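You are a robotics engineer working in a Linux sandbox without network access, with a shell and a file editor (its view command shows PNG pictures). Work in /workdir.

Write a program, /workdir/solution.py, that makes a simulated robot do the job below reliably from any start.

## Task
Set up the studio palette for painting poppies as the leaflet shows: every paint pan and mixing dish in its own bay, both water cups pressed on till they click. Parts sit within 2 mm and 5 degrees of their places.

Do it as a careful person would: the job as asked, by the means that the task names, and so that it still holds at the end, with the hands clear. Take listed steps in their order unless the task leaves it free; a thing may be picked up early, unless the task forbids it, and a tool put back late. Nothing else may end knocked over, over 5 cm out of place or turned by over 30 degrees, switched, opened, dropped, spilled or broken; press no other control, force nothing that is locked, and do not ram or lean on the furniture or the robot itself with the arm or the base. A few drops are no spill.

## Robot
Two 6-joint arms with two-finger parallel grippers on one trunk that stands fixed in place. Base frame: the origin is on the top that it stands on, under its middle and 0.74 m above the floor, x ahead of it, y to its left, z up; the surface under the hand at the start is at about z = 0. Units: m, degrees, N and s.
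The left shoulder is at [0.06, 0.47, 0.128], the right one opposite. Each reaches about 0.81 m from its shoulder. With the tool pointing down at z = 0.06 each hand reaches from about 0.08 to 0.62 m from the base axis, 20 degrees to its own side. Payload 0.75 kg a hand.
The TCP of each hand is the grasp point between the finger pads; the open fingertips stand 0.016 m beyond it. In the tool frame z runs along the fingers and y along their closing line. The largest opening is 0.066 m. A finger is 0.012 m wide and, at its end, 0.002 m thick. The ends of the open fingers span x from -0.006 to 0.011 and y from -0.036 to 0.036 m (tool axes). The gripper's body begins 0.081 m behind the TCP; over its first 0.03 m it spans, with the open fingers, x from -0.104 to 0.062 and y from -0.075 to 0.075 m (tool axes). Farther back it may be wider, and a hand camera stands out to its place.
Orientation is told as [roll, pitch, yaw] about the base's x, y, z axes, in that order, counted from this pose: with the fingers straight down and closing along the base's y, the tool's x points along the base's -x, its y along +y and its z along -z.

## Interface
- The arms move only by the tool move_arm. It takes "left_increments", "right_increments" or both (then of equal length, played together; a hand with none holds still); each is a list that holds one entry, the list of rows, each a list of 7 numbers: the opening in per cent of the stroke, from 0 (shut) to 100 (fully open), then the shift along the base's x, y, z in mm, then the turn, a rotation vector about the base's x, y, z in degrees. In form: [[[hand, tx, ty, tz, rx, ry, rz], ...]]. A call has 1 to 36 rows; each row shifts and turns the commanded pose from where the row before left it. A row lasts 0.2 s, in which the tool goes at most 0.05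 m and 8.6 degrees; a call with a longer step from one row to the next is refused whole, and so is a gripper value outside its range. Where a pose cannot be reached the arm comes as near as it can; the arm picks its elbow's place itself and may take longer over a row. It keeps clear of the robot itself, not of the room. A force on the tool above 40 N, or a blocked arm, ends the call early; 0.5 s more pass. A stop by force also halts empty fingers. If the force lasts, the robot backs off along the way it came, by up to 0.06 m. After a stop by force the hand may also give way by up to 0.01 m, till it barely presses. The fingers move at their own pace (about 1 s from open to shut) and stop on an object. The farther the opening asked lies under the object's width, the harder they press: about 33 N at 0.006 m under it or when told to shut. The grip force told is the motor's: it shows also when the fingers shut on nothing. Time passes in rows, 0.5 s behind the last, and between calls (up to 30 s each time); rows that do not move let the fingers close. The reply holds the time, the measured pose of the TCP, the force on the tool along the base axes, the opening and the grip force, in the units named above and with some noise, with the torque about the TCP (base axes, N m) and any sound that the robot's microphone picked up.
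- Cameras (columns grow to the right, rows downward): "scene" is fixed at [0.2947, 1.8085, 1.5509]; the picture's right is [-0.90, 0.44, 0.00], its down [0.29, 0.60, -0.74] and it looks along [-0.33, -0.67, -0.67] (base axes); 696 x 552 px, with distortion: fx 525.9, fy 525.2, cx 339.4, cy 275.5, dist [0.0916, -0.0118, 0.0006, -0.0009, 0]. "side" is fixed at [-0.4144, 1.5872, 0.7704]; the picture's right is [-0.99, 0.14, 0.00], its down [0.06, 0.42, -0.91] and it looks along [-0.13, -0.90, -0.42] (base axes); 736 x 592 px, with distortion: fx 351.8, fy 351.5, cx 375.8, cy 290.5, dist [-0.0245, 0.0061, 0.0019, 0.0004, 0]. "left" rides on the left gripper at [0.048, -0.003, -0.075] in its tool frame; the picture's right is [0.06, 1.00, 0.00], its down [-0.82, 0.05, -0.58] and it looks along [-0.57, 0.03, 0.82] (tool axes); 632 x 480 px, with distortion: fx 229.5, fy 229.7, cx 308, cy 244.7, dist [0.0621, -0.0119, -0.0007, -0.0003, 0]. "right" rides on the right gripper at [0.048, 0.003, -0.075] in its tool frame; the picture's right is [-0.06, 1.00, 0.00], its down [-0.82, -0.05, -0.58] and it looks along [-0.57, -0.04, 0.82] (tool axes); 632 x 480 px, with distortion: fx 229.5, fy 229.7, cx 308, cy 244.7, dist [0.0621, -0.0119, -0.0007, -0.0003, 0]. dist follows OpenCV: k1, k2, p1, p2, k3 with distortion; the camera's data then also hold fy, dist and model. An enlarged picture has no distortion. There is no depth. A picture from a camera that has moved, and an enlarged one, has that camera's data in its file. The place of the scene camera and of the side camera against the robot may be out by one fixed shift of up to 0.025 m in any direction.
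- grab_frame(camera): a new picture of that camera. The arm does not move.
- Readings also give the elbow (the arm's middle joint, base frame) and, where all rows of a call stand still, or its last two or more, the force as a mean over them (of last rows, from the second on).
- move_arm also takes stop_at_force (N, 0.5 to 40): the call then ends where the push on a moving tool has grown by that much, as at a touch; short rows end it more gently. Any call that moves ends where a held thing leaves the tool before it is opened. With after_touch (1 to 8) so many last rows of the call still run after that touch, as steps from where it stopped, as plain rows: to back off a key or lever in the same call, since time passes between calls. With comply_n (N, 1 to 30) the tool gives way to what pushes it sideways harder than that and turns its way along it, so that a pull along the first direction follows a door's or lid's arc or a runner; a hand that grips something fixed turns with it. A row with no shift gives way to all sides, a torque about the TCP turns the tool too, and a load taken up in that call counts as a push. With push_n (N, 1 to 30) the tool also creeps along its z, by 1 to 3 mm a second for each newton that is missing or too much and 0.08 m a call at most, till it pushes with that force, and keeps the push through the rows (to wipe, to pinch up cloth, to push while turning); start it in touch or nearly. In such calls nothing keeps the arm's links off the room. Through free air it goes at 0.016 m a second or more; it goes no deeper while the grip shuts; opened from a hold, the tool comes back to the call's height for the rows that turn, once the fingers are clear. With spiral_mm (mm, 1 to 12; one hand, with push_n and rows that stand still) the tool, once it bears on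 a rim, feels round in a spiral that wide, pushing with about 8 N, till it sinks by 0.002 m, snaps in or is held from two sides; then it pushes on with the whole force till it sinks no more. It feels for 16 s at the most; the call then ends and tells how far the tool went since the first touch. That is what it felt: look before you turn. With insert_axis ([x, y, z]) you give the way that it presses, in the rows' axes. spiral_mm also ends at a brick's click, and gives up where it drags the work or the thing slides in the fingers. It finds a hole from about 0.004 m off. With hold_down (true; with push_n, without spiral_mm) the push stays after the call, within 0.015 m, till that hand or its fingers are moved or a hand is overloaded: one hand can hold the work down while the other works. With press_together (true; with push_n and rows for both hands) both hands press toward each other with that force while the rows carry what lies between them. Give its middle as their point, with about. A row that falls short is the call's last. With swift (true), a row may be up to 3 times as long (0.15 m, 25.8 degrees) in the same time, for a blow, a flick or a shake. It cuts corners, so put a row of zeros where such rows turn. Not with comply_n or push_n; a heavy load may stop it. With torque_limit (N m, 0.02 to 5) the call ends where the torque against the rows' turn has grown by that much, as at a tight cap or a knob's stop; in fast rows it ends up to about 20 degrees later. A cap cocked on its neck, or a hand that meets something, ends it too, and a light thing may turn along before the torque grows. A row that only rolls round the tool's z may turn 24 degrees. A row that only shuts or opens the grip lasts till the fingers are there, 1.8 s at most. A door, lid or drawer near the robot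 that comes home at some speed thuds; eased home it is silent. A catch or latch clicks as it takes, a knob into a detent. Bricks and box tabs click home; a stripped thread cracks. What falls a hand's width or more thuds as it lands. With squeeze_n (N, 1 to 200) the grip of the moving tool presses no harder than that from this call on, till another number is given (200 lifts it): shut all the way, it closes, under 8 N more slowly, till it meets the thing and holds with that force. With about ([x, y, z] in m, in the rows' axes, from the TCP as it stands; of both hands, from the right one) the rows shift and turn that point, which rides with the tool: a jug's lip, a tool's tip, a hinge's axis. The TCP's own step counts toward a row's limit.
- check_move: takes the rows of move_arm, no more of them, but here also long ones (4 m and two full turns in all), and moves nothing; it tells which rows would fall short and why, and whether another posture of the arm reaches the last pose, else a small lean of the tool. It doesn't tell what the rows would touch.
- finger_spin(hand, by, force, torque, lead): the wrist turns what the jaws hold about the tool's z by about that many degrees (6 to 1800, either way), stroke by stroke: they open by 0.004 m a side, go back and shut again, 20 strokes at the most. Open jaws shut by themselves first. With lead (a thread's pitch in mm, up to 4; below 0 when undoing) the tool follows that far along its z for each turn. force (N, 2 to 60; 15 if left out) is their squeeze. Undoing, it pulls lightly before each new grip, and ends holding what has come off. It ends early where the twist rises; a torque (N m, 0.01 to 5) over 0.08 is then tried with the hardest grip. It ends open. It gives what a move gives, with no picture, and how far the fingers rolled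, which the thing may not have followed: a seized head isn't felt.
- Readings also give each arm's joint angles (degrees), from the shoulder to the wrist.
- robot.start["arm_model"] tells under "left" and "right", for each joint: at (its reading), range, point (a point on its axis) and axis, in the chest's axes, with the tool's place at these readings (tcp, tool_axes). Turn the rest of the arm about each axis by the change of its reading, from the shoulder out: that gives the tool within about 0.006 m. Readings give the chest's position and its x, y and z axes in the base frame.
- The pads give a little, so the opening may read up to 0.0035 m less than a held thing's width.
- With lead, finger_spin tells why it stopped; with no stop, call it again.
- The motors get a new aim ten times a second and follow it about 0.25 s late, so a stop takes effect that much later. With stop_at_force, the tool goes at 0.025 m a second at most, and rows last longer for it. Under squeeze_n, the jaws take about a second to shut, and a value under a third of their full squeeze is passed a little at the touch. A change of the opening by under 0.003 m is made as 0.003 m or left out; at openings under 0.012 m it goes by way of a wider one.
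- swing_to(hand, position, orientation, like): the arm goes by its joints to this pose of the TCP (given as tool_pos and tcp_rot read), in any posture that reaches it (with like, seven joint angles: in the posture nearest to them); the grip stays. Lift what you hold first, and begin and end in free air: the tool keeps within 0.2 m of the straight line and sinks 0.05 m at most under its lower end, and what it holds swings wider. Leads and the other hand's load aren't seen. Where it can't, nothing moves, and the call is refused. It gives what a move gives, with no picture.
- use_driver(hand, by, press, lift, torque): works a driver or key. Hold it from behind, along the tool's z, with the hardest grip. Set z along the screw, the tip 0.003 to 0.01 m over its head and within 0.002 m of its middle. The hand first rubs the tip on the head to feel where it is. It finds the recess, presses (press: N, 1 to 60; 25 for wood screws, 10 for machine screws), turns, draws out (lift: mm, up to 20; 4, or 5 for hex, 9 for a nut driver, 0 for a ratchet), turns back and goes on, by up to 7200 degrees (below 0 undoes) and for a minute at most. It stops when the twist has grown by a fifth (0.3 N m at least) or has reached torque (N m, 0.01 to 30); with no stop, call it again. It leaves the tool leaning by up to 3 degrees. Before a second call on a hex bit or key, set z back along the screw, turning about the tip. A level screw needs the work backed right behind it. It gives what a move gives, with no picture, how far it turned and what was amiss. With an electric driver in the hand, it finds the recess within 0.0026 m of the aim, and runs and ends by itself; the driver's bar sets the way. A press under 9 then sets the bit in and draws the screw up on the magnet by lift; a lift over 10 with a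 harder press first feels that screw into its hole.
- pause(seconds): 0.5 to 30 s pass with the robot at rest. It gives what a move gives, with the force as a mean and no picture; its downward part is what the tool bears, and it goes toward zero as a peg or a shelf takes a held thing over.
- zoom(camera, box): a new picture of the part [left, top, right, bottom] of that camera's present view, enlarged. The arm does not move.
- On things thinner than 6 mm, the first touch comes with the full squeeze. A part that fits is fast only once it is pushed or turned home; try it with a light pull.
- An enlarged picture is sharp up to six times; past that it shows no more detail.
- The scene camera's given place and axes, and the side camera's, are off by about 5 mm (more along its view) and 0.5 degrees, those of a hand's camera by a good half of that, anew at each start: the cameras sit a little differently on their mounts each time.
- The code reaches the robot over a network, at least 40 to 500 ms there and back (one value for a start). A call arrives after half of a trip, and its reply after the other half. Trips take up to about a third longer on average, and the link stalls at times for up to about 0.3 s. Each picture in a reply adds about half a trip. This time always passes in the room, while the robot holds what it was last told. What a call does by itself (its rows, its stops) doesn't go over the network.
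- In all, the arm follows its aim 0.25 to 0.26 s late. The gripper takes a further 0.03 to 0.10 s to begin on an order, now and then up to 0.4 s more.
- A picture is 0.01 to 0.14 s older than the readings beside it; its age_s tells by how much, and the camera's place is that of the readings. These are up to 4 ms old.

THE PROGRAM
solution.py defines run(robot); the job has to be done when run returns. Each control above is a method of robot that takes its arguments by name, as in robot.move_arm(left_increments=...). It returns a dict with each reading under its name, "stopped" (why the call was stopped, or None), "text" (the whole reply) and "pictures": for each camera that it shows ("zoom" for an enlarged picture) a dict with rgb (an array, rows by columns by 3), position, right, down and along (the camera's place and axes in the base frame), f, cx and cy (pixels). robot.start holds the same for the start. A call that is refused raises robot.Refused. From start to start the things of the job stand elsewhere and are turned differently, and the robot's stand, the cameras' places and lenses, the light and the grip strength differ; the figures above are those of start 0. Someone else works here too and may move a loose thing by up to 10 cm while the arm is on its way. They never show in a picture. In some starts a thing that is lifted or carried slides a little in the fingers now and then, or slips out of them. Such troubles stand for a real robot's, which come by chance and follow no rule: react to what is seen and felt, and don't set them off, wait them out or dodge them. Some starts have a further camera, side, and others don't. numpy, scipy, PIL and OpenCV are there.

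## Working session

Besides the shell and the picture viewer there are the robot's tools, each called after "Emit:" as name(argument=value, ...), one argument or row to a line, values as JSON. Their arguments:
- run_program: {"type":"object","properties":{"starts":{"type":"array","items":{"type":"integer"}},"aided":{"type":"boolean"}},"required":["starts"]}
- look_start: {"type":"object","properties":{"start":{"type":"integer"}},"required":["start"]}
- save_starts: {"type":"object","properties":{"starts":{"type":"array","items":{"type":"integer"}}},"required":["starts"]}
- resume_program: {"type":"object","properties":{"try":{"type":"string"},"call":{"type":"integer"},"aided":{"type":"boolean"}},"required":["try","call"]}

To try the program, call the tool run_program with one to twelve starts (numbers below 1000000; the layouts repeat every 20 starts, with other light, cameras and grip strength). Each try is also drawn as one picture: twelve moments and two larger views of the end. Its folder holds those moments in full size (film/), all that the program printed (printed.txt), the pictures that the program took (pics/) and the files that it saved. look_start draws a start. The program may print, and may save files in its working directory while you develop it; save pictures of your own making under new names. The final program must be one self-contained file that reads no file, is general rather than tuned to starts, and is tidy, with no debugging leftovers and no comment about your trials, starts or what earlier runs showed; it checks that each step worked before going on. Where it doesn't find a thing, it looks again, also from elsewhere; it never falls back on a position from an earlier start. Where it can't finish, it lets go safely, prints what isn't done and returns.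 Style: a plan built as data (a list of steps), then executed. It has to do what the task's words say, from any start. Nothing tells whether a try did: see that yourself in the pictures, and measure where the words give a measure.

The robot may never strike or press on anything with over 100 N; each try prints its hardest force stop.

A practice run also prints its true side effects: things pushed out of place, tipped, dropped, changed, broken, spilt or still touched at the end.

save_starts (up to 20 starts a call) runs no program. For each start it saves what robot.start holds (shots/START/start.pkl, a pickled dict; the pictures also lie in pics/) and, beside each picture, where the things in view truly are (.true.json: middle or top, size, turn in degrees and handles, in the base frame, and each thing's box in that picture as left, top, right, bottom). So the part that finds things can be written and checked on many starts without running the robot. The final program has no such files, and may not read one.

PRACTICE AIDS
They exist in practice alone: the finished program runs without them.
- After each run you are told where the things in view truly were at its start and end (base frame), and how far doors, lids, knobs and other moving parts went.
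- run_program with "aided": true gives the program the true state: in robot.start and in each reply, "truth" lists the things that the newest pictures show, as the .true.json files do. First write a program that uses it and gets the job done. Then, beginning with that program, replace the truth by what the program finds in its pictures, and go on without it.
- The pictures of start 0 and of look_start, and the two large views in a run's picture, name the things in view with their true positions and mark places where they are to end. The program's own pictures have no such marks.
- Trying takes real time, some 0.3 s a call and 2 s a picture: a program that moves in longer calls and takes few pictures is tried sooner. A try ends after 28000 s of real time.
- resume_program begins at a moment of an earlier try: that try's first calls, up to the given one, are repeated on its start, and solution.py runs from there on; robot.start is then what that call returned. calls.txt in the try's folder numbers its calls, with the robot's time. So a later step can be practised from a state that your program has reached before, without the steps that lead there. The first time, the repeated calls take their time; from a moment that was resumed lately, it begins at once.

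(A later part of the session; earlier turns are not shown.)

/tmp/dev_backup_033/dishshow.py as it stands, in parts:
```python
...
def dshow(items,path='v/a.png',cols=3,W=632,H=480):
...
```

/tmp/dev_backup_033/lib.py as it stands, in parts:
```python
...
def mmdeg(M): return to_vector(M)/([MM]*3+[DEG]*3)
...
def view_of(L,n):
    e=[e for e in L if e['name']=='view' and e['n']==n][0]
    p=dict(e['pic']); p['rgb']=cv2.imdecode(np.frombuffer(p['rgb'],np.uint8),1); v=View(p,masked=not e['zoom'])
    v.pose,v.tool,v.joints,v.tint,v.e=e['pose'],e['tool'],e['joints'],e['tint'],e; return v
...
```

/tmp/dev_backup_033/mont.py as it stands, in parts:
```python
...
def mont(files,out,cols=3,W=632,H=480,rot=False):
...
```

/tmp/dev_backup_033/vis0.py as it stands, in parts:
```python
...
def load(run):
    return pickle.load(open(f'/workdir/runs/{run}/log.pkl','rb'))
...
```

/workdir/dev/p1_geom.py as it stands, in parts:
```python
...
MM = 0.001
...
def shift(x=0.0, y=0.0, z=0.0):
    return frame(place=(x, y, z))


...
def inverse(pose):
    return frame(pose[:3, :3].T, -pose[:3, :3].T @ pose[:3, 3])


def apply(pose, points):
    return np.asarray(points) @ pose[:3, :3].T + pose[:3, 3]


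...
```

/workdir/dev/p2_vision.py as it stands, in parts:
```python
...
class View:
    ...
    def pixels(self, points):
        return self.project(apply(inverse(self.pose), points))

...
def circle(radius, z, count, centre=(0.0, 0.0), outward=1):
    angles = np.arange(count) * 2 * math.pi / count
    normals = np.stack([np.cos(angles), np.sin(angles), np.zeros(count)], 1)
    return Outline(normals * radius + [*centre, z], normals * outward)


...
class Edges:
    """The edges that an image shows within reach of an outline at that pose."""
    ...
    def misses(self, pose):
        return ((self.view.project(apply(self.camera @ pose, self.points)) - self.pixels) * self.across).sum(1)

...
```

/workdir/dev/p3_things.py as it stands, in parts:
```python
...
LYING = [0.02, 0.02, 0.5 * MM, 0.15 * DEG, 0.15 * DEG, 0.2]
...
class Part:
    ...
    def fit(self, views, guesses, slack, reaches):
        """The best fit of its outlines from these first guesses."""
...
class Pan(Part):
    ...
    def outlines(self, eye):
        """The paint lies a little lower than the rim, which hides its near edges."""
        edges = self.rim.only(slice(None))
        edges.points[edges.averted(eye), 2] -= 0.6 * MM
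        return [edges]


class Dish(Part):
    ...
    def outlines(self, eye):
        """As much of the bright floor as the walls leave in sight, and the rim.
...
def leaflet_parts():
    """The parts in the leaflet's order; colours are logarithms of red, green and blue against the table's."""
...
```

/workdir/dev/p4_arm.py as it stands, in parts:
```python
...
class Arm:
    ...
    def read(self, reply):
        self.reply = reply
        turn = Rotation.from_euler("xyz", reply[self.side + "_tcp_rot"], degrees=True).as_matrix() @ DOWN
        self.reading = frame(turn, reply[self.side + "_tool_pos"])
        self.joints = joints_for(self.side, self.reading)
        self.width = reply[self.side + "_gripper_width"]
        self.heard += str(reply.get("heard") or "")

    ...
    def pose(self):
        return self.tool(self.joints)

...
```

View /workdir/v/m.png

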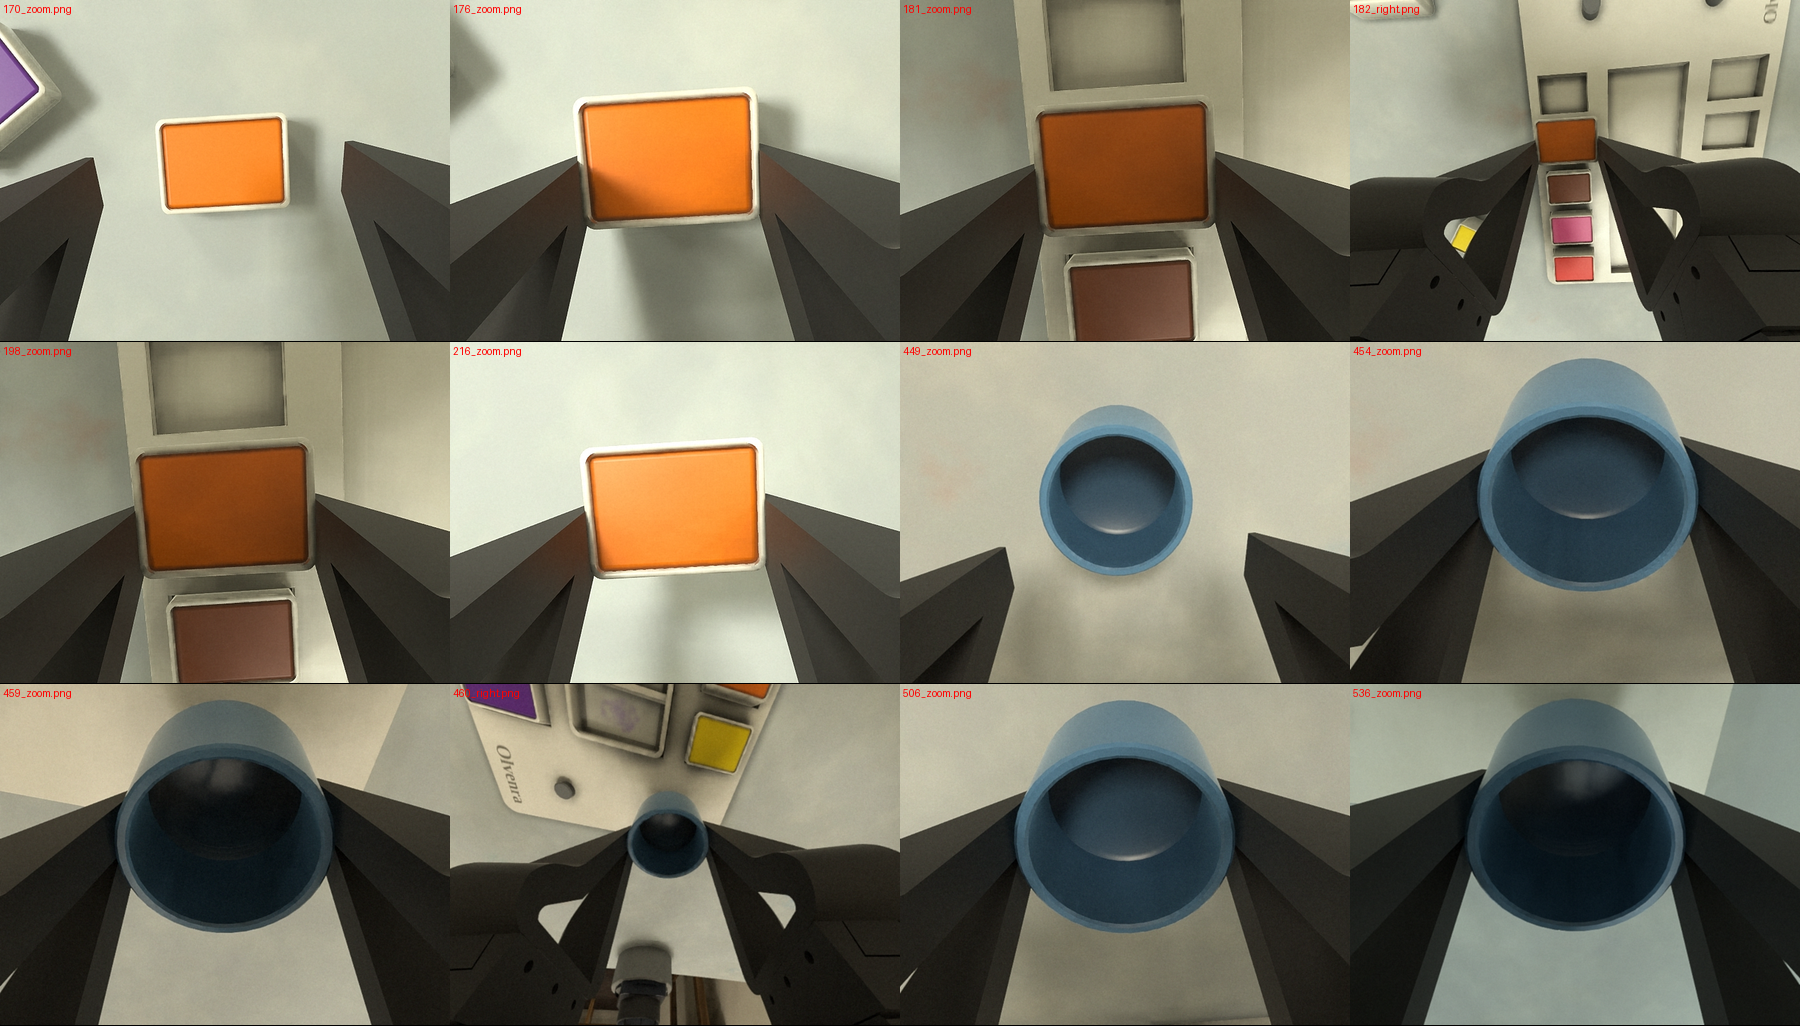

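Emit:
run_program(
  starts=[106,107],
  aided=true,
)

```text
start 106: the program ran to its end; ended at 1074 s after 460 calls; force stops 0; side effects: none; picture: runs/035_start106/film.png
truly, at the start (base frame, m): studio palette middle [0.309, 0.02, 0.01], turned -2.0 degrees; scarlet paint pan middle [0.329, -0.165, 0.008], turned 46.0 degrees; rose paint pan middle [0.454, 0.371, 0.008], turned -101.0 degrees; sienna paint pan middle [0.193, 0.261, 0.008], turned 97.0 degrees; orange paint pan middle [0.402, -0.245, 0.008], turned -84.0 degrees; lemon paint pan middle [0.238, 0.169, 0.008], turned 146.0 degrees; grey paint pan middle [0.147, -0.326, 0.008], turned -175.0 degrees; ultramarine paint pan middle [0.189, -0.153, 0.008], turned -139.0 degrees; turquoise paint pan middle [0.35, 0.352, 0.008], turned 124.0 degrees; sap green paint pan middle [0.449, 0.296, 0.008], turned -11.0 degrees; violet paint pan middle [0.332, -0.229, 0.008], turned 130.0 degrees; plain mixing dish middle [0.458, 0.194, 0.008], turned -1.0 degrees; divided mixing dish middle [0.509, -0.351, 0.008], turned 137.0 degrees; clip-on water cup middle [0.608, 0.266, 0.019], turned 155.0 degrees; clip-on water cup middle [0.145, -0.22, 0.019], turned 140.0 degrees; palette leaflet middle [0.642, -0.015, 0.133], turned -90.0 degrees
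truly, at the end (base frame, m): studio palette middle [0.308, 0.019, 0.01], turned -2.0 degrees; scarlet paint pan middle [0.211, 0.084, 0.015], turned 178.0 degrees; rose paint pan middle [0.247, 0.082, 0.015], turned -2.0 degrees; sienna paint pan middle [0.283, 0.081, 0.015], turned -2.0 degrees; orange paint pan middle [0.319, 0.081, 0.015], turned 178.0 degrees; lemon paint pan middle [0.354, 0.079, 0.015], turned -1.0 degrees; grey paint pan middle [0.207, -0.041, 0.015], turned 178.0 degrees; ultramarine paint pan middle [0.243, -0.042, 0.015], turned 178.0 degrees; turquoise paint pan middle [0.279, -0.042, 0.015], turned -2.0 degrees; sap green paint pan middle [0.315, -0.044, 0.015], turned -1.0 degrees; violet paint pan middle [0.352, -0.044, 0.015], turned -2.0 degrees; plain mixing dish middle [0.236, 0.021, 0.015], turned -2.0 degrees; divided mixing dish middle [0.325, 0.018, 0.015], turned -2.0 degrees; clip-on water cup middle [0.404, 0.056, 0.032], turned -146.0 degrees; clip-on water cup middle [0.402, -0.024, 0.032], turned 19.0 degrees; medium poppy stem middle [0.446, 0.452, 0.076], turned -90.0 degrees
Trouble: the divided dish does not go into its bay
Trouble: the divided dish is not seen between the fingers
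Trouble: the divided dish is not seen between the fingers
 460 END seated 14 pics 135 t 1073.80 real 769.76 MB 484 cpu 61.50

start 107: the program ran to its end; ended at 1325 s after 593 calls; force stops 0; side effects: none; picture: runs/035_start107/film.png
truly, at the start (base frame, m): studio palette middle [0.388, 0.071, 0.01], turned -178.0 degrees; scarlet paint pan middle [0.374, -0.27, 0.008], turned 40.0 degrees; rose paint pan middle [0.169, 0.217, 0.008], turned -69.0 degrees; sienna paint pan middle [0.479, 0.269, 0.008], turned 78.0 degrees; orange paint pan middle [0.296, -0.072, 0.008], turned -67.0 degrees; lemon paint pan middle [0.477, 0.361, 0.008], turned -54.0 degrees; grey paint pan middle [0.574, -0.32, 0.008], turned -52.0 degrees; ultramarine paint pan middle [0.49, -0.386, 0.008], turned -92.0 degrees; turquoise paint pan middle [0.253, 0.279, 0.008], turned -9.0 degrees; sap green paint pan middle [0.226, 0.35, 0.008], turned 169.0 degrees; violet paint pan middle [0.185, 0.046, 0.008], turned 140.0 degrees; plain mixing dish middle [0.383, 0.277, 0.008], turned -71.0 degrees; divided mixing dish middle [0.46, -0.185, 0.008], turned 25.0 degrees; clip-on water cup middle [0.628, 0.247, 0.019], turned 126.0 degrees; clip-on water cup middle [0.166, -0.257, 0.019], turned 137.0 degrees; medium poppy stem middle [0.446, 0.452, 0.076], turned -90.0 degrees
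truly, at the end (base frame, m): studio palette middle [0.388, 0.072, 0.01], turned -178.0 degrees; scarlet paint pan middle [0.489, 0.013, 0.015], turned -178.0 degrees; rose paint pan middle [0.453, 0.011, 0.015], turned -178.0 degrees; sienna paint pan middle [0.416, 0.011, 0.015], turned -178.0 degrees; orange paint pan middle [0.38, 0.009, 0.015], turned -178.0 degrees; lemon paint pan middle [0.345, 0.008, 0.015], turned -178.0 degrees; grey paint pan middle [0.484, 0.136, 0.015], turned 2.0 degrees; ultramarine paint pan middle [0.449, 0.136, 0.015], turned 2.0 degrees; turquoise paint pan middle [0.412, 0.134, 0.015], turned 2.0 degrees; sap green paint pan middle [0.376, 0.133, 0.015], turned 2.0 degrees; violet paint pan middle [0.341, 0.132, 0.015], turned -178.0 degrees; plain mixing dish middle [0.459, 0.074, 0.015], turned -178.0 degrees; divided mixing dish middle [0.37, 0.071, 0.015], turned -178.0 degrees; clip-on water cup middle [0.291, 0.109, 0.032], turned 160.0 degrees; clip-on water cup middle [0.294, 0.029, 0.032], turned -43.0 degrees; medium poppy stem middle [0.446, 0.452, 0.076], turned -90.0 degrees
Trouble: the fingers did not close on the sienna pan
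 153   found sienna pan 5 [578.2 249.1 8.0] 76.28 0.00  true [0.572, 0.248, 0.008] yaw 76.0 tilt 0
Trouble: the first water cup does not find its peg
 593 END seated 14 pics 153 t 1324.90 real 972.79 MB 475 cpu 89.77
```

```bash
cd /workdir; grep -n "grip divided" runs/035_start106/trace.txt; awk '/grip divided/{f=1} /grip first/{f=0} f' runs/035_start106/trace.txt | grep -v rests | cut -c1-150 | head -90
```

```text
211: 316 grip divided dish right 0 56.00 True [512.0 -348.0 0.0 0.0 0.0 138.0]
268: 366 grip divided dish right 0 56.00 True [260.0 -137.3 0.0 0.0 0.0 89.8]
 316 grip divided dish right 0 56.00 True [512.0 -348.0 0.0 0.0 0.0 138.0]
 319    fit divided dish 281 0.98 [-1.0 -1.3 0.7 -0.1 0.0 -1.1]
 320    settle True [0.2 1.0 0.9]
 321    settle True [0.2 -2.2 0.1]
 323    fit divided dish 213 0.70 [16.2 2.7 1.0 -0.0 0.0 -0.0]
 323    fit divided dish 195 0.70 [8.5 -0.1 1.1 -0.1 -0.0 -0.0]
 323   held [18.0 1.5 0.6 0.0 -0.1 0.1] w 55.10
 327    fit divided dish 239 0.59 [-0.1 -0.0 -0.1 -0.1 -0.0 -0.0]
 327    fit divided dish 238 0.59 [-0.2 -0.0 -0.1 -0.1 -0.2 -0.0]
 328    palette 203 0.77 [0.2 -0.7 0.1 0.1 0.1 -0.0]
 329    bring [1.7 -0.9 1.1] [0.1 -0.2 0.1] z 14.63 F [6.8 14.9 -2.5]
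 331    settle True [1.2 0.1 1.1]
 332    bring [1.9 2.1 5.7] [0.8 -0.2 -0.2] z 9.76 F [1.2 1.1 9.4]
 333    bring [-2.9 4.4 7.8] [0.7 -0.2 0.8] z 9.58 F [-6.5 -12.2 5.1]
 334    bring [-3.6 5.5 6.9] [0.8 -0.2 0.9] z 8.70 F [-1.0 3.1 9.6]
 335    bring [-5.0 7.0 6.8] [0.9 -0.2 0.8] z 8.72 F [2.2 8.4 10.4]
 336    bring [1.9 0.1 1.7] [0.5 -0.3 0.0] z 14.62 F [6.5 12.3 -3.8]
 337    bring [0.2 -0.8 1.0] [-0.1 0.0 0.0] z 14.67 F [8.9 17.6 -2.2]
 337    settle True [0.2 -0.9 1.0]
 338    bring [2.4 1.8 6.9] [0.5 -0.5 0.0] z 11.15 F [-0.3 -1.9 10.5]
 339    bring [0.9 1.2 1.1] [0.0 -0.3 0.0] z 14.25 F [5.9 11.6 -1.5]
 339 TROUBLE the divided dish does not go into its bay
 342    fit divided dish 249 0.41 [-0.2 0.4 -6.4 -0.0 0.0 0.2]
 342    fit divided dish 258 0.51 [-3.9 0.4 -5.6 0.1 10.9 0.4]
 342 TROUBLE the divided dish is not seen between the fingers
 345    fit divided dish 242 0.40 [0.5 0.3 -6.0 0.0 0.0 0.1]
 345    fit divided dish 258 0.47 [-3.5 0.4 -5.7 -0.1 13.0 0.3]
 345 TROUBLE the divided dish is not seen between the fingers
 347    bring [-0.2 -2.8 1.8] [-0.0 -0.4 -0.2] z 2.80 F [0.7 1.8 3.5]
 349    settle True [2.2 -0.6 0.5]
 350    MISS right [0.2 2.9 3.7] [0.1 -0.5 -0.1 0.2 -0.3 -0.0]
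 350    bring [3.2 -0.4 4.0] [-0.3 -0.8 0.0] z -3.04 F [1.6 -1.0 10.1]
 351    settle True [-0.2 2.4 1.9]
 366    palette 2615 0.87 [-0.1 0.7 -0.2 0.2 0.0 0.0]
 366    fit scarlet pan 248 0.96 [-1.6 0.3 -0.1 0.9 4.4 -0.1]
 366    fit rose pan 318 0.96 [-0.6 -0.1 0.3 1.3 3.0 -0.1]
 366    fit sienna pan 423 0.93 [-0.7 -0.4 -0.1 -0.2 3.0 0.2]
 366    fit orange pan 460 1.00 [-0.0 0.6 -0.1 1.5 -0.3 -0.3]
 366    fit lemon pan 460 1.00 [-0.2 0.2 -0.1 1.1 -1.0 0.5]
 366    fit grey pan 318 0.94 [-1.0 -0.2 0.2 0.2 2.9 0.1]
 366    fit ultramarine pan 361 0.95 [-0.5 -0.6 -0.9 0.1 1.2 -0.0]
 366    fit turquoise pan 459 1.00 [-0.9 0.4 -0.7 1.1 2.0 -0.1]
 366    fit sap green pan 455 1.00 [-0.4 -0.3 -0.6 0.6 2.7 0.2]
 366    fit violet pan 423 0.91 [-0.2 0.4 -1.2 0.4 3.4 0.2]
 366    fit plain dish 1058 0.83 [-0.5 0.2 0.8 -0.0 0.2 0.1]
 366 seats 11
 366 grip divided dish right 0 56.00 True [260.0 -137.3 0.0 0.0 0.0 89.8]
 370    fit divided dish 254 0.67 [-12.4 -0.8 0.3 -0.2 0.1 -0.1]
 371    settle True [-0.7 0.9 0.9]
 372    settle True [-0.5 0.1 0.2]
 374    fit divided dish 246 0.91 [-5.4 0.0 0.1 -0.2 0.1 0.0]
 374    fit divided dish 248 0.91 [0.1 -0.1 0.2 -0.3 0.0 0.0]
 374   held [-3.6 1.4 0.1 -0.0 -0.2 0.2] w 55.10
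 378    fit divided dish 248 0.87 [-0.2 -0.1 0.0 -0.0 0.0 0.1]
 378    fit divided dish 248 0.90 [1.5 0.0 0.7 -0.0 2.5 -0.1]
 379    palette 220 0.82 [0.4 -0.4 0.4 0.0 0.1 -0.0]
 380    bring [-0.2 0.1 -1.2] [-0.2 0.1 -0.0] z 12.47 F [11.0 19.1 -2.0]
 380    settle True [-0.2 0.3 -1.2]
 381    bring [-0.9 0.4 1.6] [0.1 -0.0 0.0] z 5.71 F [-5.5 -8.7 5.4]
 382    bring [-2.7 4.6 1.5] [0.7 -0.2 0.3] z 3.31 F [-8.1 -12.9 -0.1]
 383    bring [-3.9 5.7 0.3] [0.6 -0.1 0.2] z 2.19 F [5.7 13.0 8.2]
 384    bring [0.6 1.0 0.6] [-0.0 -0.0 0.2] z 0.13 F [-9.6 -17.1 -0.7]
 387    palette 301 0.82 [-0.4 0.0 0.3 0.0 0.1 0.0]
 388    fit divided dish 254 0.87 [-0.8 -0.3 -0.0 -0.1 -0.0 -0.1]
```

```bash
cd /workdir; grep "^ *[0-9]* cal" runs/035_start107/trace.txt | tail -4 | cut -c1-200; awk '/grip first/{f=1} /grip second/{f=0} f' runs/035_start107/trace.txt | grep -v "rests\|fit.*pan\|fit.*dish" | cut -c1-150 | head -80
```

```text
  32 cal right 7 [0.9 0.8 0.8 1.3 0.6 0.9 1.1] [0.0 -0.3 -0.1 -0.5 1.4 0.9] [386.7 70.1 0.0 -0.0 -0.0 -178.8]
  59 cal left 5 [2.4 0.8 1.6 1.9 1.5] [0.0 0.0 -0.0 2.2 -3.4 4.0] [404.5 76.1 0.0 -0.0 -0.0 -177.5]
  61 cal left 6 [2.6 1.8 1.7 1.9 1.6 1.2] [0.0 0.1 0.0 2.2 -3.5 4.1] [404.5 75.9 0.0 -0.0 -0.0 -177.6]
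  63 cal left 7 [2.6 1.8 1.4 2.2 1.9 1.2 0.9] [0.0 0.1 0.0 2.2 -3.5 4.1] [404.7 75.8 0.0 -0.0 -0.0 -177.7]
 441 grip first water cup right 0 42.00 True [176.0 -254.0 0.0 0.0 0.0 0.0]
 445    MISS right [1.7 2.6 2.5] [-0.0 0.0 -0.6 -0.1 0.1 0.1]
 446    fit first water cup 151 1.00 [-0.5 -2.4 0.7 0.0 0.0 0.0]
 447    settle True [0.5 0.5 0.7]
 448    settle True [1.1 1.1 0.5]
 450    fit first water cup 151 0.99 [0.3 0.9 0.1 0.0 -0.0 0.0]
 450    fit first water cup 152 0.99 [-0.0 0.0 0.0 0.0 -0.0 0.0]
 450   held [-0.3 0.8 0.4 -0.1 -0.0 0.5] w 39.70
 454    fit first water cup 152 0.97 [0.0 0.0 0.0 0.0 -0.0 -0.0]
 454    fit first water cup 152 0.97 [0.1 0.0 -0.0 0.0 -0.1 -0.0]
 455    palette 146 0.81 [-0.1 0.3 0.3 0.1 -0.1 -0.2]
 456    bring [-0.2 0.1 -0.2] [-0.1 -0.1 0.0] z 9.76 F [1.9 3.1 4.9]
 456    settle True [0.3 -0.0 -0.2]
 457    bring [-1.8 -1.6 7.4] [-0.5 0.3 0.1] z 7.43 F [1.0 3.4 15.0]
 458    bring [-0.1 1.5 2.3] [0.1 -0.2 0.0] z 12.27 F [9.5 21.5 -1.5]
 462    settle True [0.1 0.7 -0.4]
 463    bring [-2.1 -2.4 7.2] [-0.5 0.4 -0.0] z 7.24 F [2.9 7.1 14.5]
 464    bring [-1.1 -1.6 -2.2] [0.2 -0.1 -0.1] z 7.79 F [-9.5 -18.4 -3.6]
 469    settle True [0.3 0.1 -0.9]
 470    bring [-1.4 -1.1 7.2] [-0.5 0.4 -0.0] z 7.23 F [4.7 9.9 14.1]
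 471    bring [-1.0 -1.2 0.1] [-0.3 0.2 -0.1] z 10.15 F [10.5 20.0 -2.6]
 475    settle True [-0.7 0.3 -0.5]
 476    bring [-0.1 -1.3 7.2] [-0.5 0.4 -0.0] z 7.23 F [-1.6 -1.6 10.7]
 477    bring [-0.8 1.1 -1.4] [-0.2 0.2 -0.2] z 8.56 F [-8.8 -19.5 -2.0]
 479    settle True [-0.7 0.2 1.1]
 480    bring [-0.2 -1.2 7.2] [-0.4 0.3 0.2] z 7.25 F [3.0 8.3 15.8]
 481    bring [-1.2 1.2 0.2] [-0.3 0.1 -0.2] z 10.24 F [8.6 20.8 -2.5]
 483    settle True [0.5 -0.1 -0.8]
 484    bring [-1.4 -1.1 7.1] [-0.4 0.3 -0.0] z 7.14 F [3.4 5.4 15.9]
 485    bring [0.2 0.1 -1.6] [0.1 -0.1 -0.1] z 8.38 F [-9.0 -18.1 -1.5]
 487    settle True [0.3 0.0 -0.6]
 488    bring [-0.6 -1.5 7.3] [-0.3 0.3 -0.1] z 7.25 F [-1.7 -4.5 9.8]
 489    bring [-0.6 0.2 -0.6] [0.2 -0.1 -0.1] z 9.39 F [6.6 15.5 -3.4]
 489    settle True [0.7 0.2 -0.6]
 490    bring [-1.4 -1.5 7.2] [-0.6 0.5 -0.1] z 7.24 F [6.5 12.6 10.0]
 491    bring [-0.1 -0.8 -0.5] [-0.1 -0.1 -0.2] z 9.45 F [-9.1 -18.2 -1.3]
 491    settle True [-0.1 0.8 -0.5]
 492    bring [-0.6 -1.4 7.0] [-0.4 0.1 -0.1] z 7.03 F [-3.5 -7.9 10.0]
 492 TROUBLE the first water cup does not find its peg
 496    fit first water cup 152 0.98 [0.0 0.0 0.2 0.1 -0.0 0.0]
 496    fit first water cup 152 0.97 [0.2 0.0 0.1 0.1 -0.5 -0.0]
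 497    bring [0.2 1.3 -0.1] [-0.1 -0.1 -0.1] z -5.09 F [0.4 2.0 4.7]
 497    settle True [0.2 1.3 -0.1]
 498    bring [-1.1 0.7 1.1] [0.2 0.1 -0.1] z -11.90 F [-0.1 1.6 5.7]
 498    settle True [-1.0 0.6 1.1]
 514    palette 2197 0.72 [-0.1 -0.2 0.4 0.2 0.1 0.1]
 514 seats 12
 514 grip first water cup left 0 42.00 True [128.9 0.7 0.0 0.0 0.0 -0.1]
 516    fit first water cup 152 1.00 [-0.5 0.7 0.8 -0.0 0.0 0.0]
 517    settle True [0.1 0.5 0.6]
 518    settle True [0.3 -1.6 0.0]
 520    fit first water cup 152 0.99 [-0.3 -1.8 0.2 -0.0 0.0 -0.0]
 520    fit first water cup 152 0.99 [-0.0 -0.1 0.0 -0.2 0.0 0.0]
 520   held [-0.3 -0.3 1.6 0.1 0.0 -0.2] w 39.70
 524    fit first water cup 152 0.95 [-0.0 0.0 -0.0 0.1 0.0 0.0]
 524    fit first water cup 152 0.95 [-0.0 0.0 -0.0 0.1 0.0 0.0]
 525    palette 138 0.86 [0.5 -0.7 0.0 0.2 -0.1 0.0]
 526    bring [-1.4 0.3 1.0] [0.1 -0.0 0.0] z 11.04 F [0.3 -1.7 4.6]
 528    settle True [-0.1 -0.0 -1.1]
 529    bring [-0.2 0.0 6.4] [0.1 0.3 -0.0] z 6.44 F [-0.6 0.8 13.5]
 530    bring [-1.5 1.4 2.0] [0.1 0.1 0.1] z 11.95 F [4.4 -9.2 -3.2]
 534    settle True [-0.1 -0.2 0.4]
 535    bring [-0.2 1.2 7.1] [0.4 0.2 -0.0] z 7.13 F [1.2 -4.3 15.6]
 536    bring [0.2 -0.5 -0.1] [-0.3 0.0 0.1] z 9.91 F [-6.3 11.0 -1.8]
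 536    settle True [-0.2 0.3 -0.1]
 537    bring [-0.6 1.1 7.3] [0.5 0.4 -0.0] z 7.29 F [3.5 -4.3 13.3]
 538    bring [-0.2 -0.6 -0.4] [0.0 0.1 -0.0] z 9.57 F [-7.0 11.7 -1.9]
 538    settle True [0.1 0.6 -0.4]
 539    bring [-0.4 0.1 7.1] [0.0 0.1 0.4] z 7.06 F [0.8 0.4 15.1]
 540    bring [0.5 -0.6 -2.6] [-0.3 -0.2 -0.0] z 7.37 F [9.2 -16.3 -1.9]
 542    settle True [-0.1 0.3 -1.2]
 543    bring [0.1 0.7 1.7] [0.3 0.2 0.1] z 1.65 F [1.1 -1.0 5.8]
 544    load 8 [297.6 31.4 44.9] F [-1.4 2.9 10.1] w 39.70
 545 heard snap
 545    load 13 [297.7 31.0 44.1] F [1.4 -2.8 18.6] w 39.70
 546    load 0 [297.7 30.9 44.1] F [-5.4 9.3 -0.9] w 39.70
 549    palette 162 0.86 [0.3 0.2 -0.0 0.3 -0.0 0.0]
 550    fit first water cup 151 0.79 [-0.6 0.1 1.7 0.0 0.0 -0.0]
```

```bash
cd /workdir; cat dev/lib.py; cat dev/dishtest.py; cat dev/dishshow.py; cat dev/dishset.py
```

```text
import sys,pickle,time,json,glob,os
exec(''.join(open(f).read() for f in sorted(glob.glob('/workdir/dev/p[0-9]_*.py'))))
np.set_printoptions(suppress=True,linewidth=250,precision=2)
sys.path.insert(0,'/workdir/dev')
from mont import mont
ALL=pickle.load(open('/workdir/dev/layouts.pkl','rb'))
def load(run): return pickle.load(open(f'/workdir/runs/{run}/log.pkl','rb'))
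def tpose(n,name):
    t=[t for t in ALL[n%20] if t['name'].startswith(name)][0]; return level(*t['centre'][:2],t['yaw']*DEG)
def mmdeg(M): return to_vector(M)/([MM]*3+[DEG]*3)
def shots(run):
    L=load(run); out=[]
    for i,e in enumerate(L):
        if e['name']=='note' and 'view' in e:
            k=i
            while 'pictures' not in L[k].get('r',{}) or not L[k]['r']['pictures']: k-=1
            v=View(list(L[k]['r']['pictures'].values())[0]); v.pose=e['view']; v.tool=e.get('tool'); e=dict(e); e['v']=v; e['run']=run; out.append(e)
    return out
def survey_views(run,kinds=('calib','survey')):
    L=load(run); cal={e['cal'][0]:e['cal'] for e in L if 'cal' in e}; pal=[e['pal'] for e in L if 'cal' in e][-1]; out=[]
    for e in shots(run):
        if e['what'] in kinds:
            s,base,err,mount,cam=cal[e['side']]; v=e['v']
            if 'joints' in e: v.tool=base@tool_at(s,e['joints']+err); v.pose=v.tool@cam@mount
            out.append(v)
    return out,pal
RUNS12=[f'012_start{n}' for n in (0,2,3,7,9,11,16,19)]
def prepared(run):
    V,pal=survey_views(run); L=load(run); sides=[e['side'] for e in shots(run) if e['what'] in('calib','survey')]
    for s in set(sides):
        W=[v for v,t in zip(V,sides) if t==s]; tint=table_tint(W)
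        for v in W: v.tint=tint
    n=int(run.split('start')[1]); g=pal@inverse(tpose(n,'studio'))
    return V,pal,[(t['name'],g@level(*t['centre'][:2],t['yaw']*DEG)) for t in ALL[n%20]]
def picture(ch): return np.ascontiguousarray((np.exp(ch.colour)*150*ch.valid[...,None]).clip(0,255).astype(np.uint8).transpose(1,0,2)[::-1,::-1])

def moves(run):
    """per side: list of (n, commanded joints per row, measured joints at the end, force)"""
    L=load(run); aim={}; out={'left':[],'right':[]}
    def reading(r,s): return frame(Rotation.from_euler('xyz',r[s+'_tcp_rot'],degrees=True).as_matrix()@DOWN,r[s+'_tool_pos'])
    for e in L:
        if e['name']=='swing_to':
            s=e['k']['hand']; aim[s]=frame(Rotation.from_euler('xyz',e['k']['orientation'],degrees=True).as_matrix()@DOWN,e['k']['position']); out[s].append((e['n'],np.array([joints_for(s,aim[s])]),joints_for(s,reading(e['r'],s)),e['r'][s+'_force'],e['r']['t']))
        if e['name']=='move_arm':
            s='left' if 'left_increments' in e['k'] else 'right'; Q=[]
            for row in e['k'][s+'_increments'][0]:
                aim[s]=frame(Rotation.from_rotvec(row[4:],degrees=True).as_matrix()@aim[s][:3,:3],aim[s][:3,3]+np.array(row[1:4])*MM); Q.append(joints_for(s,aim[s]))
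            out[s].append((e['n'],np.array(Q),joints_for(s,reading(e['r'],s)),e['r'][s+'_force'],e['r']['t']))
            if e['r']['stopped']: aim[s]=reading(e['r'],s)
    return out

def scatter(x,y,c=None,title='',W=320,H=260,lines=False):
    x,y=np.asarray(x,float),np.asarray(y,float); im=np.full((H,W,3),255,np.uint8)
    x0,x1,y0,y1=x.min(),x.max()+1e-9,min(y.min(),0),max(y.max(),0)+1e-9
    P=lambda a,b:(int(40+(a-x0)/(x1-x0)*(W-50)),int(H-20-(b-y0)/(y1-y0)*(H-45)))
    cv2.line(im,P(x0,0),P(x1,0),(150,150,150))
    for i in range(len(x)):
        k=0 if c is None else c[i]; cv2.circle(im,P(x[i],y[i]),3,(220,0,0) if k>.3 else (0,0,220) if k<-.3 else (120,120,120),-1)
        if lines and i: cv2.line(im,P(x[i-1],y[i-1]),P(x[i],y[i]),(180,180,180))
    T=lambda s,p:cv2.putText(im,s,p,cv2.FONT_HERSHEY_SIMPLEX,.4,(0,0,0),1,cv2.LINE_AA)
    T(title,(45,12)); T(f'{y1:.2f}',(0,28)); T(f'{y0:.2f}',(0,H-20)); T(f'{x0:.2f}',(35,H-5)); T(f'{x1:.2f}',(W-45,H-5))
    return im

def views_of(run):
    out={}
    for e in load(run):
        if e['name']=='view':
            p=dict(e['pic']); p['rgb']=cv2.imdecode(np.frombuffer(p['rgb'],np.uint8),1); v=View(p,masked=not e['zoom'])
            v.pose,v.tool,v.joints,v.tint,v.e=e['pose'],e['tool'],e['joints'],e['tint'],e; out[e['n']]=v
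    return out
def view_of(L,n):
    e=[e for e in L if e['name']=='view' and e['n']==n][0]
    p=dict(e['pic']); p['rgb']=cv2.imdecode(np.frombuffer(p['rgb'],np.uint8),1); v=View(p,masked=not e['zoom'])
    v.pose,v.tool,v.joints,v.tint,v.e=e['pose'],e['tool'],e['joints'],e['tint'],e; return v
def show(run,ns,path='v/a.png',cols=3,W=520,H=395,marks=True):
    L=load(run); ims=[]; P={p.name:p for p in leaflet_parts()}
    for n in ns:
        v=view_of(L,n); im=np.ascontiguousarray(v.rgb.astype(np.uint8))
        for f,c in zip([e for e in L if e['name']=='fit' and e['n']==n],((0,255,0),(255,0,255),(0,255,255))):
            for u in v.pixels(apply(f['pose'],P[f['part']].rim.points))[::2] if marks else []: cv2.circle(im,(int(u[0]*8),int(u[1]*8)),8,c,-1,cv2.LINE_AA,3)
        cv2.putText(im,f'{run} {n} {v.e["by"][-4]}',(5,18),cv2.FONT_HERSHEY_SIMPLEX,.6,(255,255,0),2); ims.append(im)
    mont(ims,path,cols,W=W,H=H)
exec(open('/workdir/dev/lib.py').read())
D=pickle.load(open('/workdir/dev/dishset.pkl','rb'))
for o in D: o['v']=view_of([o['e']],o['n'])
P={p.name:p for p in leaflet_parts()}
def make(inner,ridge,outer=None,fl=(0.0704,0.0443)):
    def outlines(self,eye):
        floor = rectangle(fl, 0.0043, 1.5 * MM, 2 * MM, outward=-1)
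        over = floor.points + (eye - floor.points) * 0.012 / (eye[2] - 0.0043)
        seen = (np.digitize(over[:, 0], self.walls) == np.digitize(floor.points[:, 0], self.walls))
        o=floor.only(seen & (np.abs(over[:, 1]) < 0.023))
        if ridge: o=o+rectangle((0.079, 0.053), 0.0154, 1.5 * MM, 5 * MM, ridge=True)
        if inner: o=o+rectangle(inner[:2], inner[2], 1.5 * MM, 5 * MM)
        return [o]
    return outlines
def sighted(part,view,seen):
    start, closing = view.tool @ seen, np.array([0,1,0])>0
    slack = np.r_[np.where(closing, 0.3 * MM, 3 * MM), np.where(closing, 0.01 * DEG, 0.2 * DEG)]
    return part.fit([view], [shift(z=-d*MM)@start for d in (0,3,7)], slack, [3 * MM, 2 * MM, MM, 0.5 * MM])
def evaluate(name):
    a=[];b=[];c=[];sh={k:[] for k in('grasp','__init__','check','inspect')}; hov=None
    for o in D:
        v=o['v']; p=P[o['f']['part']]; g=o['f']['guesses'][0]; e=o['e']
        if o['kind']=='grasp': f=p.find(v,g); hov=f.pose
        elif o['kind']=='__init__':
            f=p.find(v,hov); s=np.sign(apply(inverse(f.pose),v.pose[:3,3])[0]); a.append(mmdeg(inverse(hov)@f.pose)[0]*s); seen=inverse(v.tool)@sighted(p,v,inverse(v.tool)@f.pose).pose; first=True
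        elif o['kind']=='check':
            if not first: continue
            first=False; f=sighted(p,v,seen); b.append(mmdeg(inverse(v.tool@seen)@f.pose)[:3]*[s,1,1])
        else:
            f=p.find(v,g); s=np.sign(apply(inverse(f.pose),v.pose[:3,3])[0]); c.append(mmdeg(inverse(g)@f.pose)[0]*s)
        sh[o['kind']].append(f.share)
    q=lambda x:np.percentile(x,[0,10,50,90,100]).round(1)
    b=np.array(b); print(name,'\n  hover->held',q(a),'check x',q(b[:,0]),'z',q(b[:,2]),'inspect',q(c),'\n  shares',[np.percentile(x,[0,10,50]).round(2).tolist() for x in sh.values()])
if __name__=='__main__':
  for name,o in (('ridge',make(None,True)),('inner',make((.077,.051,.0155),False)),('both',make((.077,.051,.0155),True))):
    Dish.outlines=o; evaluate(name)
exec(open('/workdir/dev/lib.py').read())
def dshow(items,path='v/a.png',cols=3,W=632,H=480):
    ims=[]; P={p.name:p for p in leaflet_parts()}; cache={}
    for run,n in items:
        L=cache.setdefault(run,None) or load(run); cache[run]=L
        v=view_of(L,n); im=np.ascontiguousarray(v.rgb.astype(np.uint8))
        f=[e for e in L if e['name']=='fit' and e['n']==n][0]; p=P[f['part']]
        o=p.outlines(apply(inverse(f['pose']),v.pose[:3,3]))[0]; E=Edges(v,v.light,o,f['pose'],0.5*MM)
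        ok=(np.abs(E.misses(f['pose']))<E.near)&E.strong
        for u,k in zip(v.pixels(apply(f['pose'],E.points)),ok): cv2.circle(im,(int(u[0]*8),int(u[1]*8)),10,(0,255,0) if k else (255,0,0),-1,cv2.LINE_AA,3)
        cv2.putText(im,f'{run} {n} {f["share"]:.2f}',(5,18),cv2.FONT_HERSHEY_SIMPLEX,.6,(255,255,0),2); ims.append(im)
    mont(ims,path,cols,W=W,H=H)
if __name__=='__main__': dshow([('030_start76',n) for n in (375,381,386,393)]+[('029_start69',335),('027_start47',489)])
exec(open('/workdir/dev/lib.py').read())
out=[]
for d in sorted(glob.glob('/workdir/runs/02[6-9]*')+glob.glob('/workdir/runs/03*')):
    run=os.path.basename(d); L=load(run); seen=set()
    for f in L:
        if f['name']=='fit' and 'dish' in f['part'] and f['n'] not in seen:
            e=[e for e in L if e['name']=='view' and e['n']==f['n']][0]
            kind=[k for k in ('check','__init__','inspect','grasp') if k in e['by']]
            if not kind or not e['zoom']: continue
            seen.add(f['n']); out.append(dict(run=run,n=f['n'],kind=kind[0],e=e,f=f))
pickle.dump(out,open('/workdir/dev/dishset.pkl','wb')); import collections; print(collections.Counter(o['kind'] for o in out))
```

```bash
cd /workdir; python3 - <<'E'
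__name__='x'
exec(open('/workdir/dev/dishshow.py').read())
dshow([('035_start106',n) for n in (319,323,327,342,370,374)])
E
```

```text
(no output)
```

View /workdir/v/a.png

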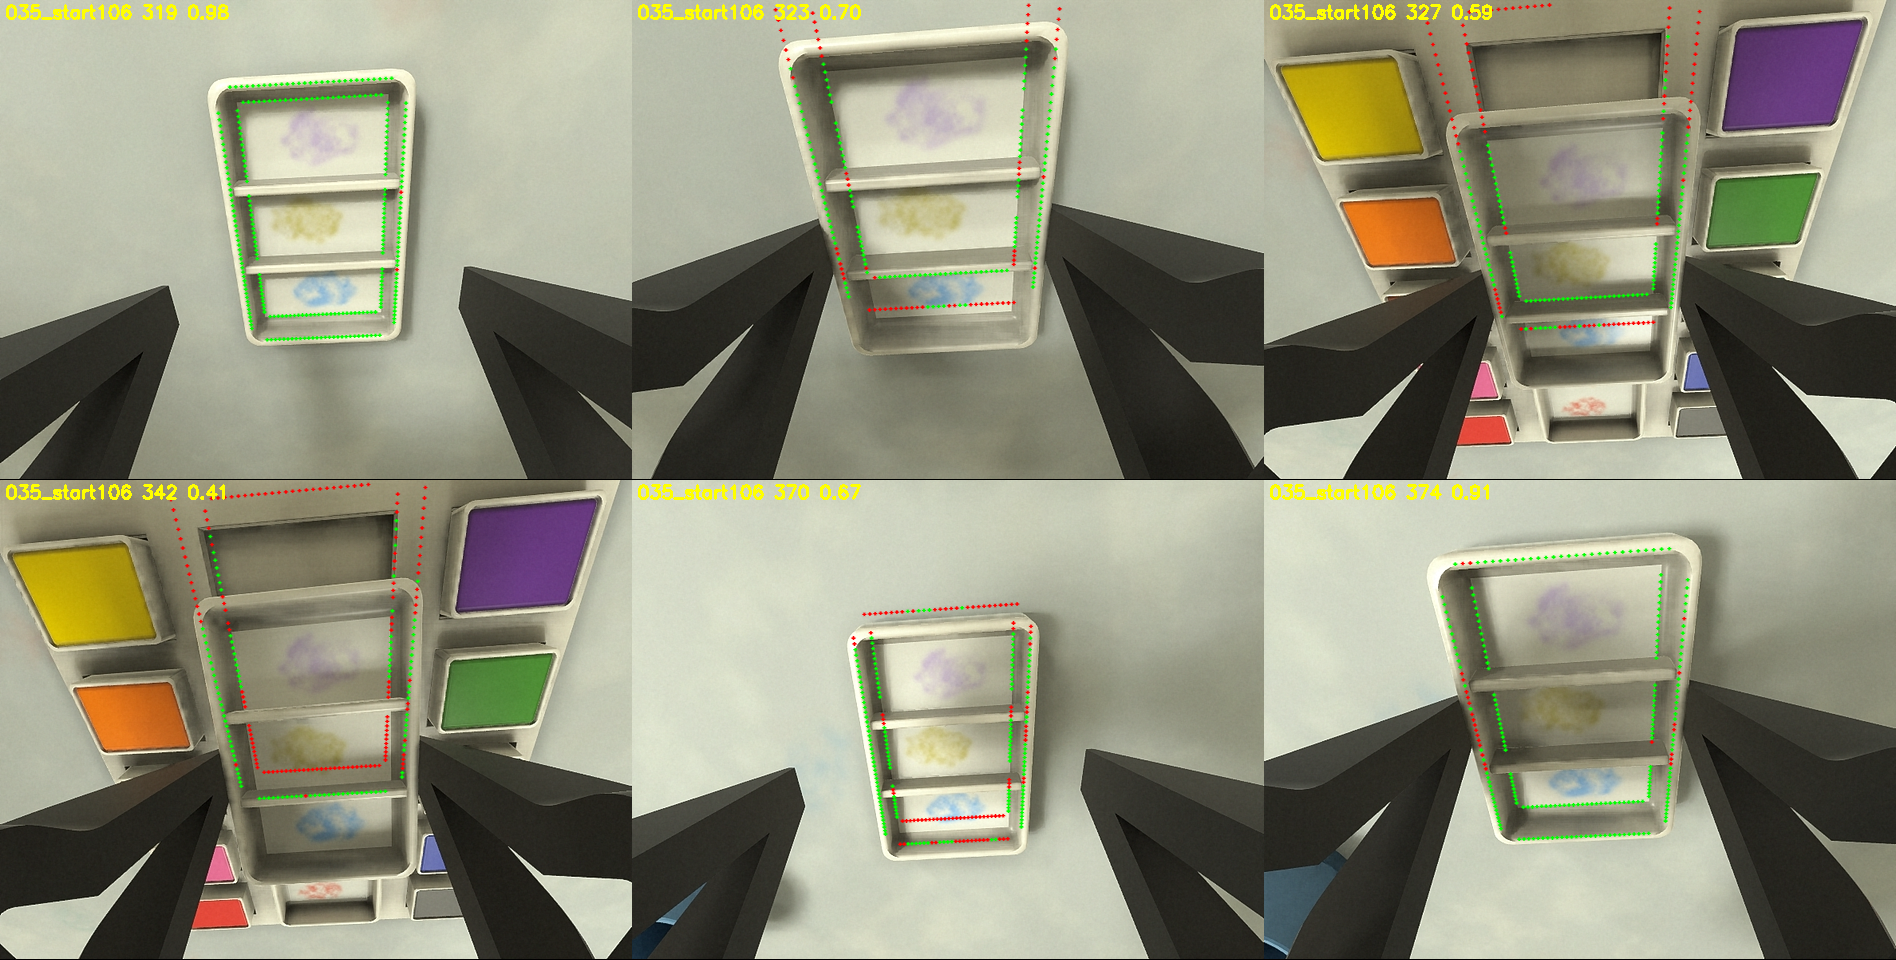

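```bash
cd /workdir; python3 - <<'E'
__name__='x'
exec(open('/workdir/dev/dishshow.py').read())
L=load('035_start106'); P={p.name:p for p in leaflet_parts()}; p=P['divided dish']; ims=[]
for n in (323,370):
    v=view_of(L,n); f=[e for e in L if e['name']=='fit' and e['n']==n][0]; near=f['guesses'][0]
    for g in f['guesses']+[near@shift(k*MM) for k in (-2,2,4)]:
        r=p.fit([v],[g],LYING,[1.5*MM,MM,.5*MM]); print(n,mmdeg(inverse(near)@g)[[0,1,5]],'->',mmdeg(inverse(near)@r.pose),r.count,round(r.share,2),round(r.count*r.share))
        if n==323 and len(ims)<4:
            im=np.ascontiguousarray(v.rgb.astype(np.uint8))
            o=p.outlines(apply(inverse(r.pose),v.pose[:3,3]))[0]; E=Edges(v,v.light,o,r.pose,0.5*MM); ok=(np.abs(E.misses(r.pose))<E.near)&E.strong
            for u,k in zip(v.pixels(apply(r.pose,E.points)),ok): cv2.circle(im,(int(u[0]*8),int(u[1]*8)),10,(0,255,0) if k else (255,0,0),-1,cv2.LINE_AA,3)
            ims.append(im)
mont(ims,'v/a.png',2)
E
```

```text
323 [0. 0. 0.] -> [ 0.58 -0.42  1.04  0.03  0.13 -0.13] 248 0.62 154
323 [2.1 2.8 1.5] -> [ 1.61  2.71  1.24 -0.03  0.23 -0.  ] 275 0.69 189
323 [14.   2.8  1.5] -> [16.19  2.72  1.02 -0.03  0.   -0.03] 213 0.7 149
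323 [9.8 2.8 1.5] -> [11.38  2.72  1.07 -0.05 -0.01 -0.06] 234 0.63 147
323 [-2.  0.  0.] -> [-0.   -0.36  0.59  0.02 -0.03 -0.2 ] 248 0.5 124
323 [2. 0. 0.] -> [ 1.74 -0.33  2.15  0.    0.14  0.69] 275 0.52 142
323 [4. 0. 0.] -> [ 4.04 -0.45  0.84  0.01  0.01 -0.1 ] 246 0.35 86
370 [0. 0. 0.] -> [-1.2  -0.76  0.04 -0.12  0.01  0.02] 281 0.51 143
370 [-4.9 -0.7  0. ] -> [-3.5  -0.78  0.1  -0.16  0.01 -0.04] 254 0.52 132
370 [ 9.8 -0.7  0. ] -> [10.72 -0.81  0.01 -0.13  0.   -0.12] 284 0.45 129
370 [-9.1 -0.7  0. ] -> [-12.35  -0.81   0.3   -0.21   0.06  -0.1 ] 254 0.67 171
370 [-2.  0.  0.] -> [-1.23 -0.77  0.05 -0.13  0.01  0.  ] 281 0.51 143
370 [ 2. -0.  0.] -> [ 2.   -0.78  0.01 -0.15  0.   -0.03] 281 0.43 120
370 [4. 0. 0.] -> [ 5.96 -0.77  0.01 -0.14 -0.    0.02] 280 0.5 139
```

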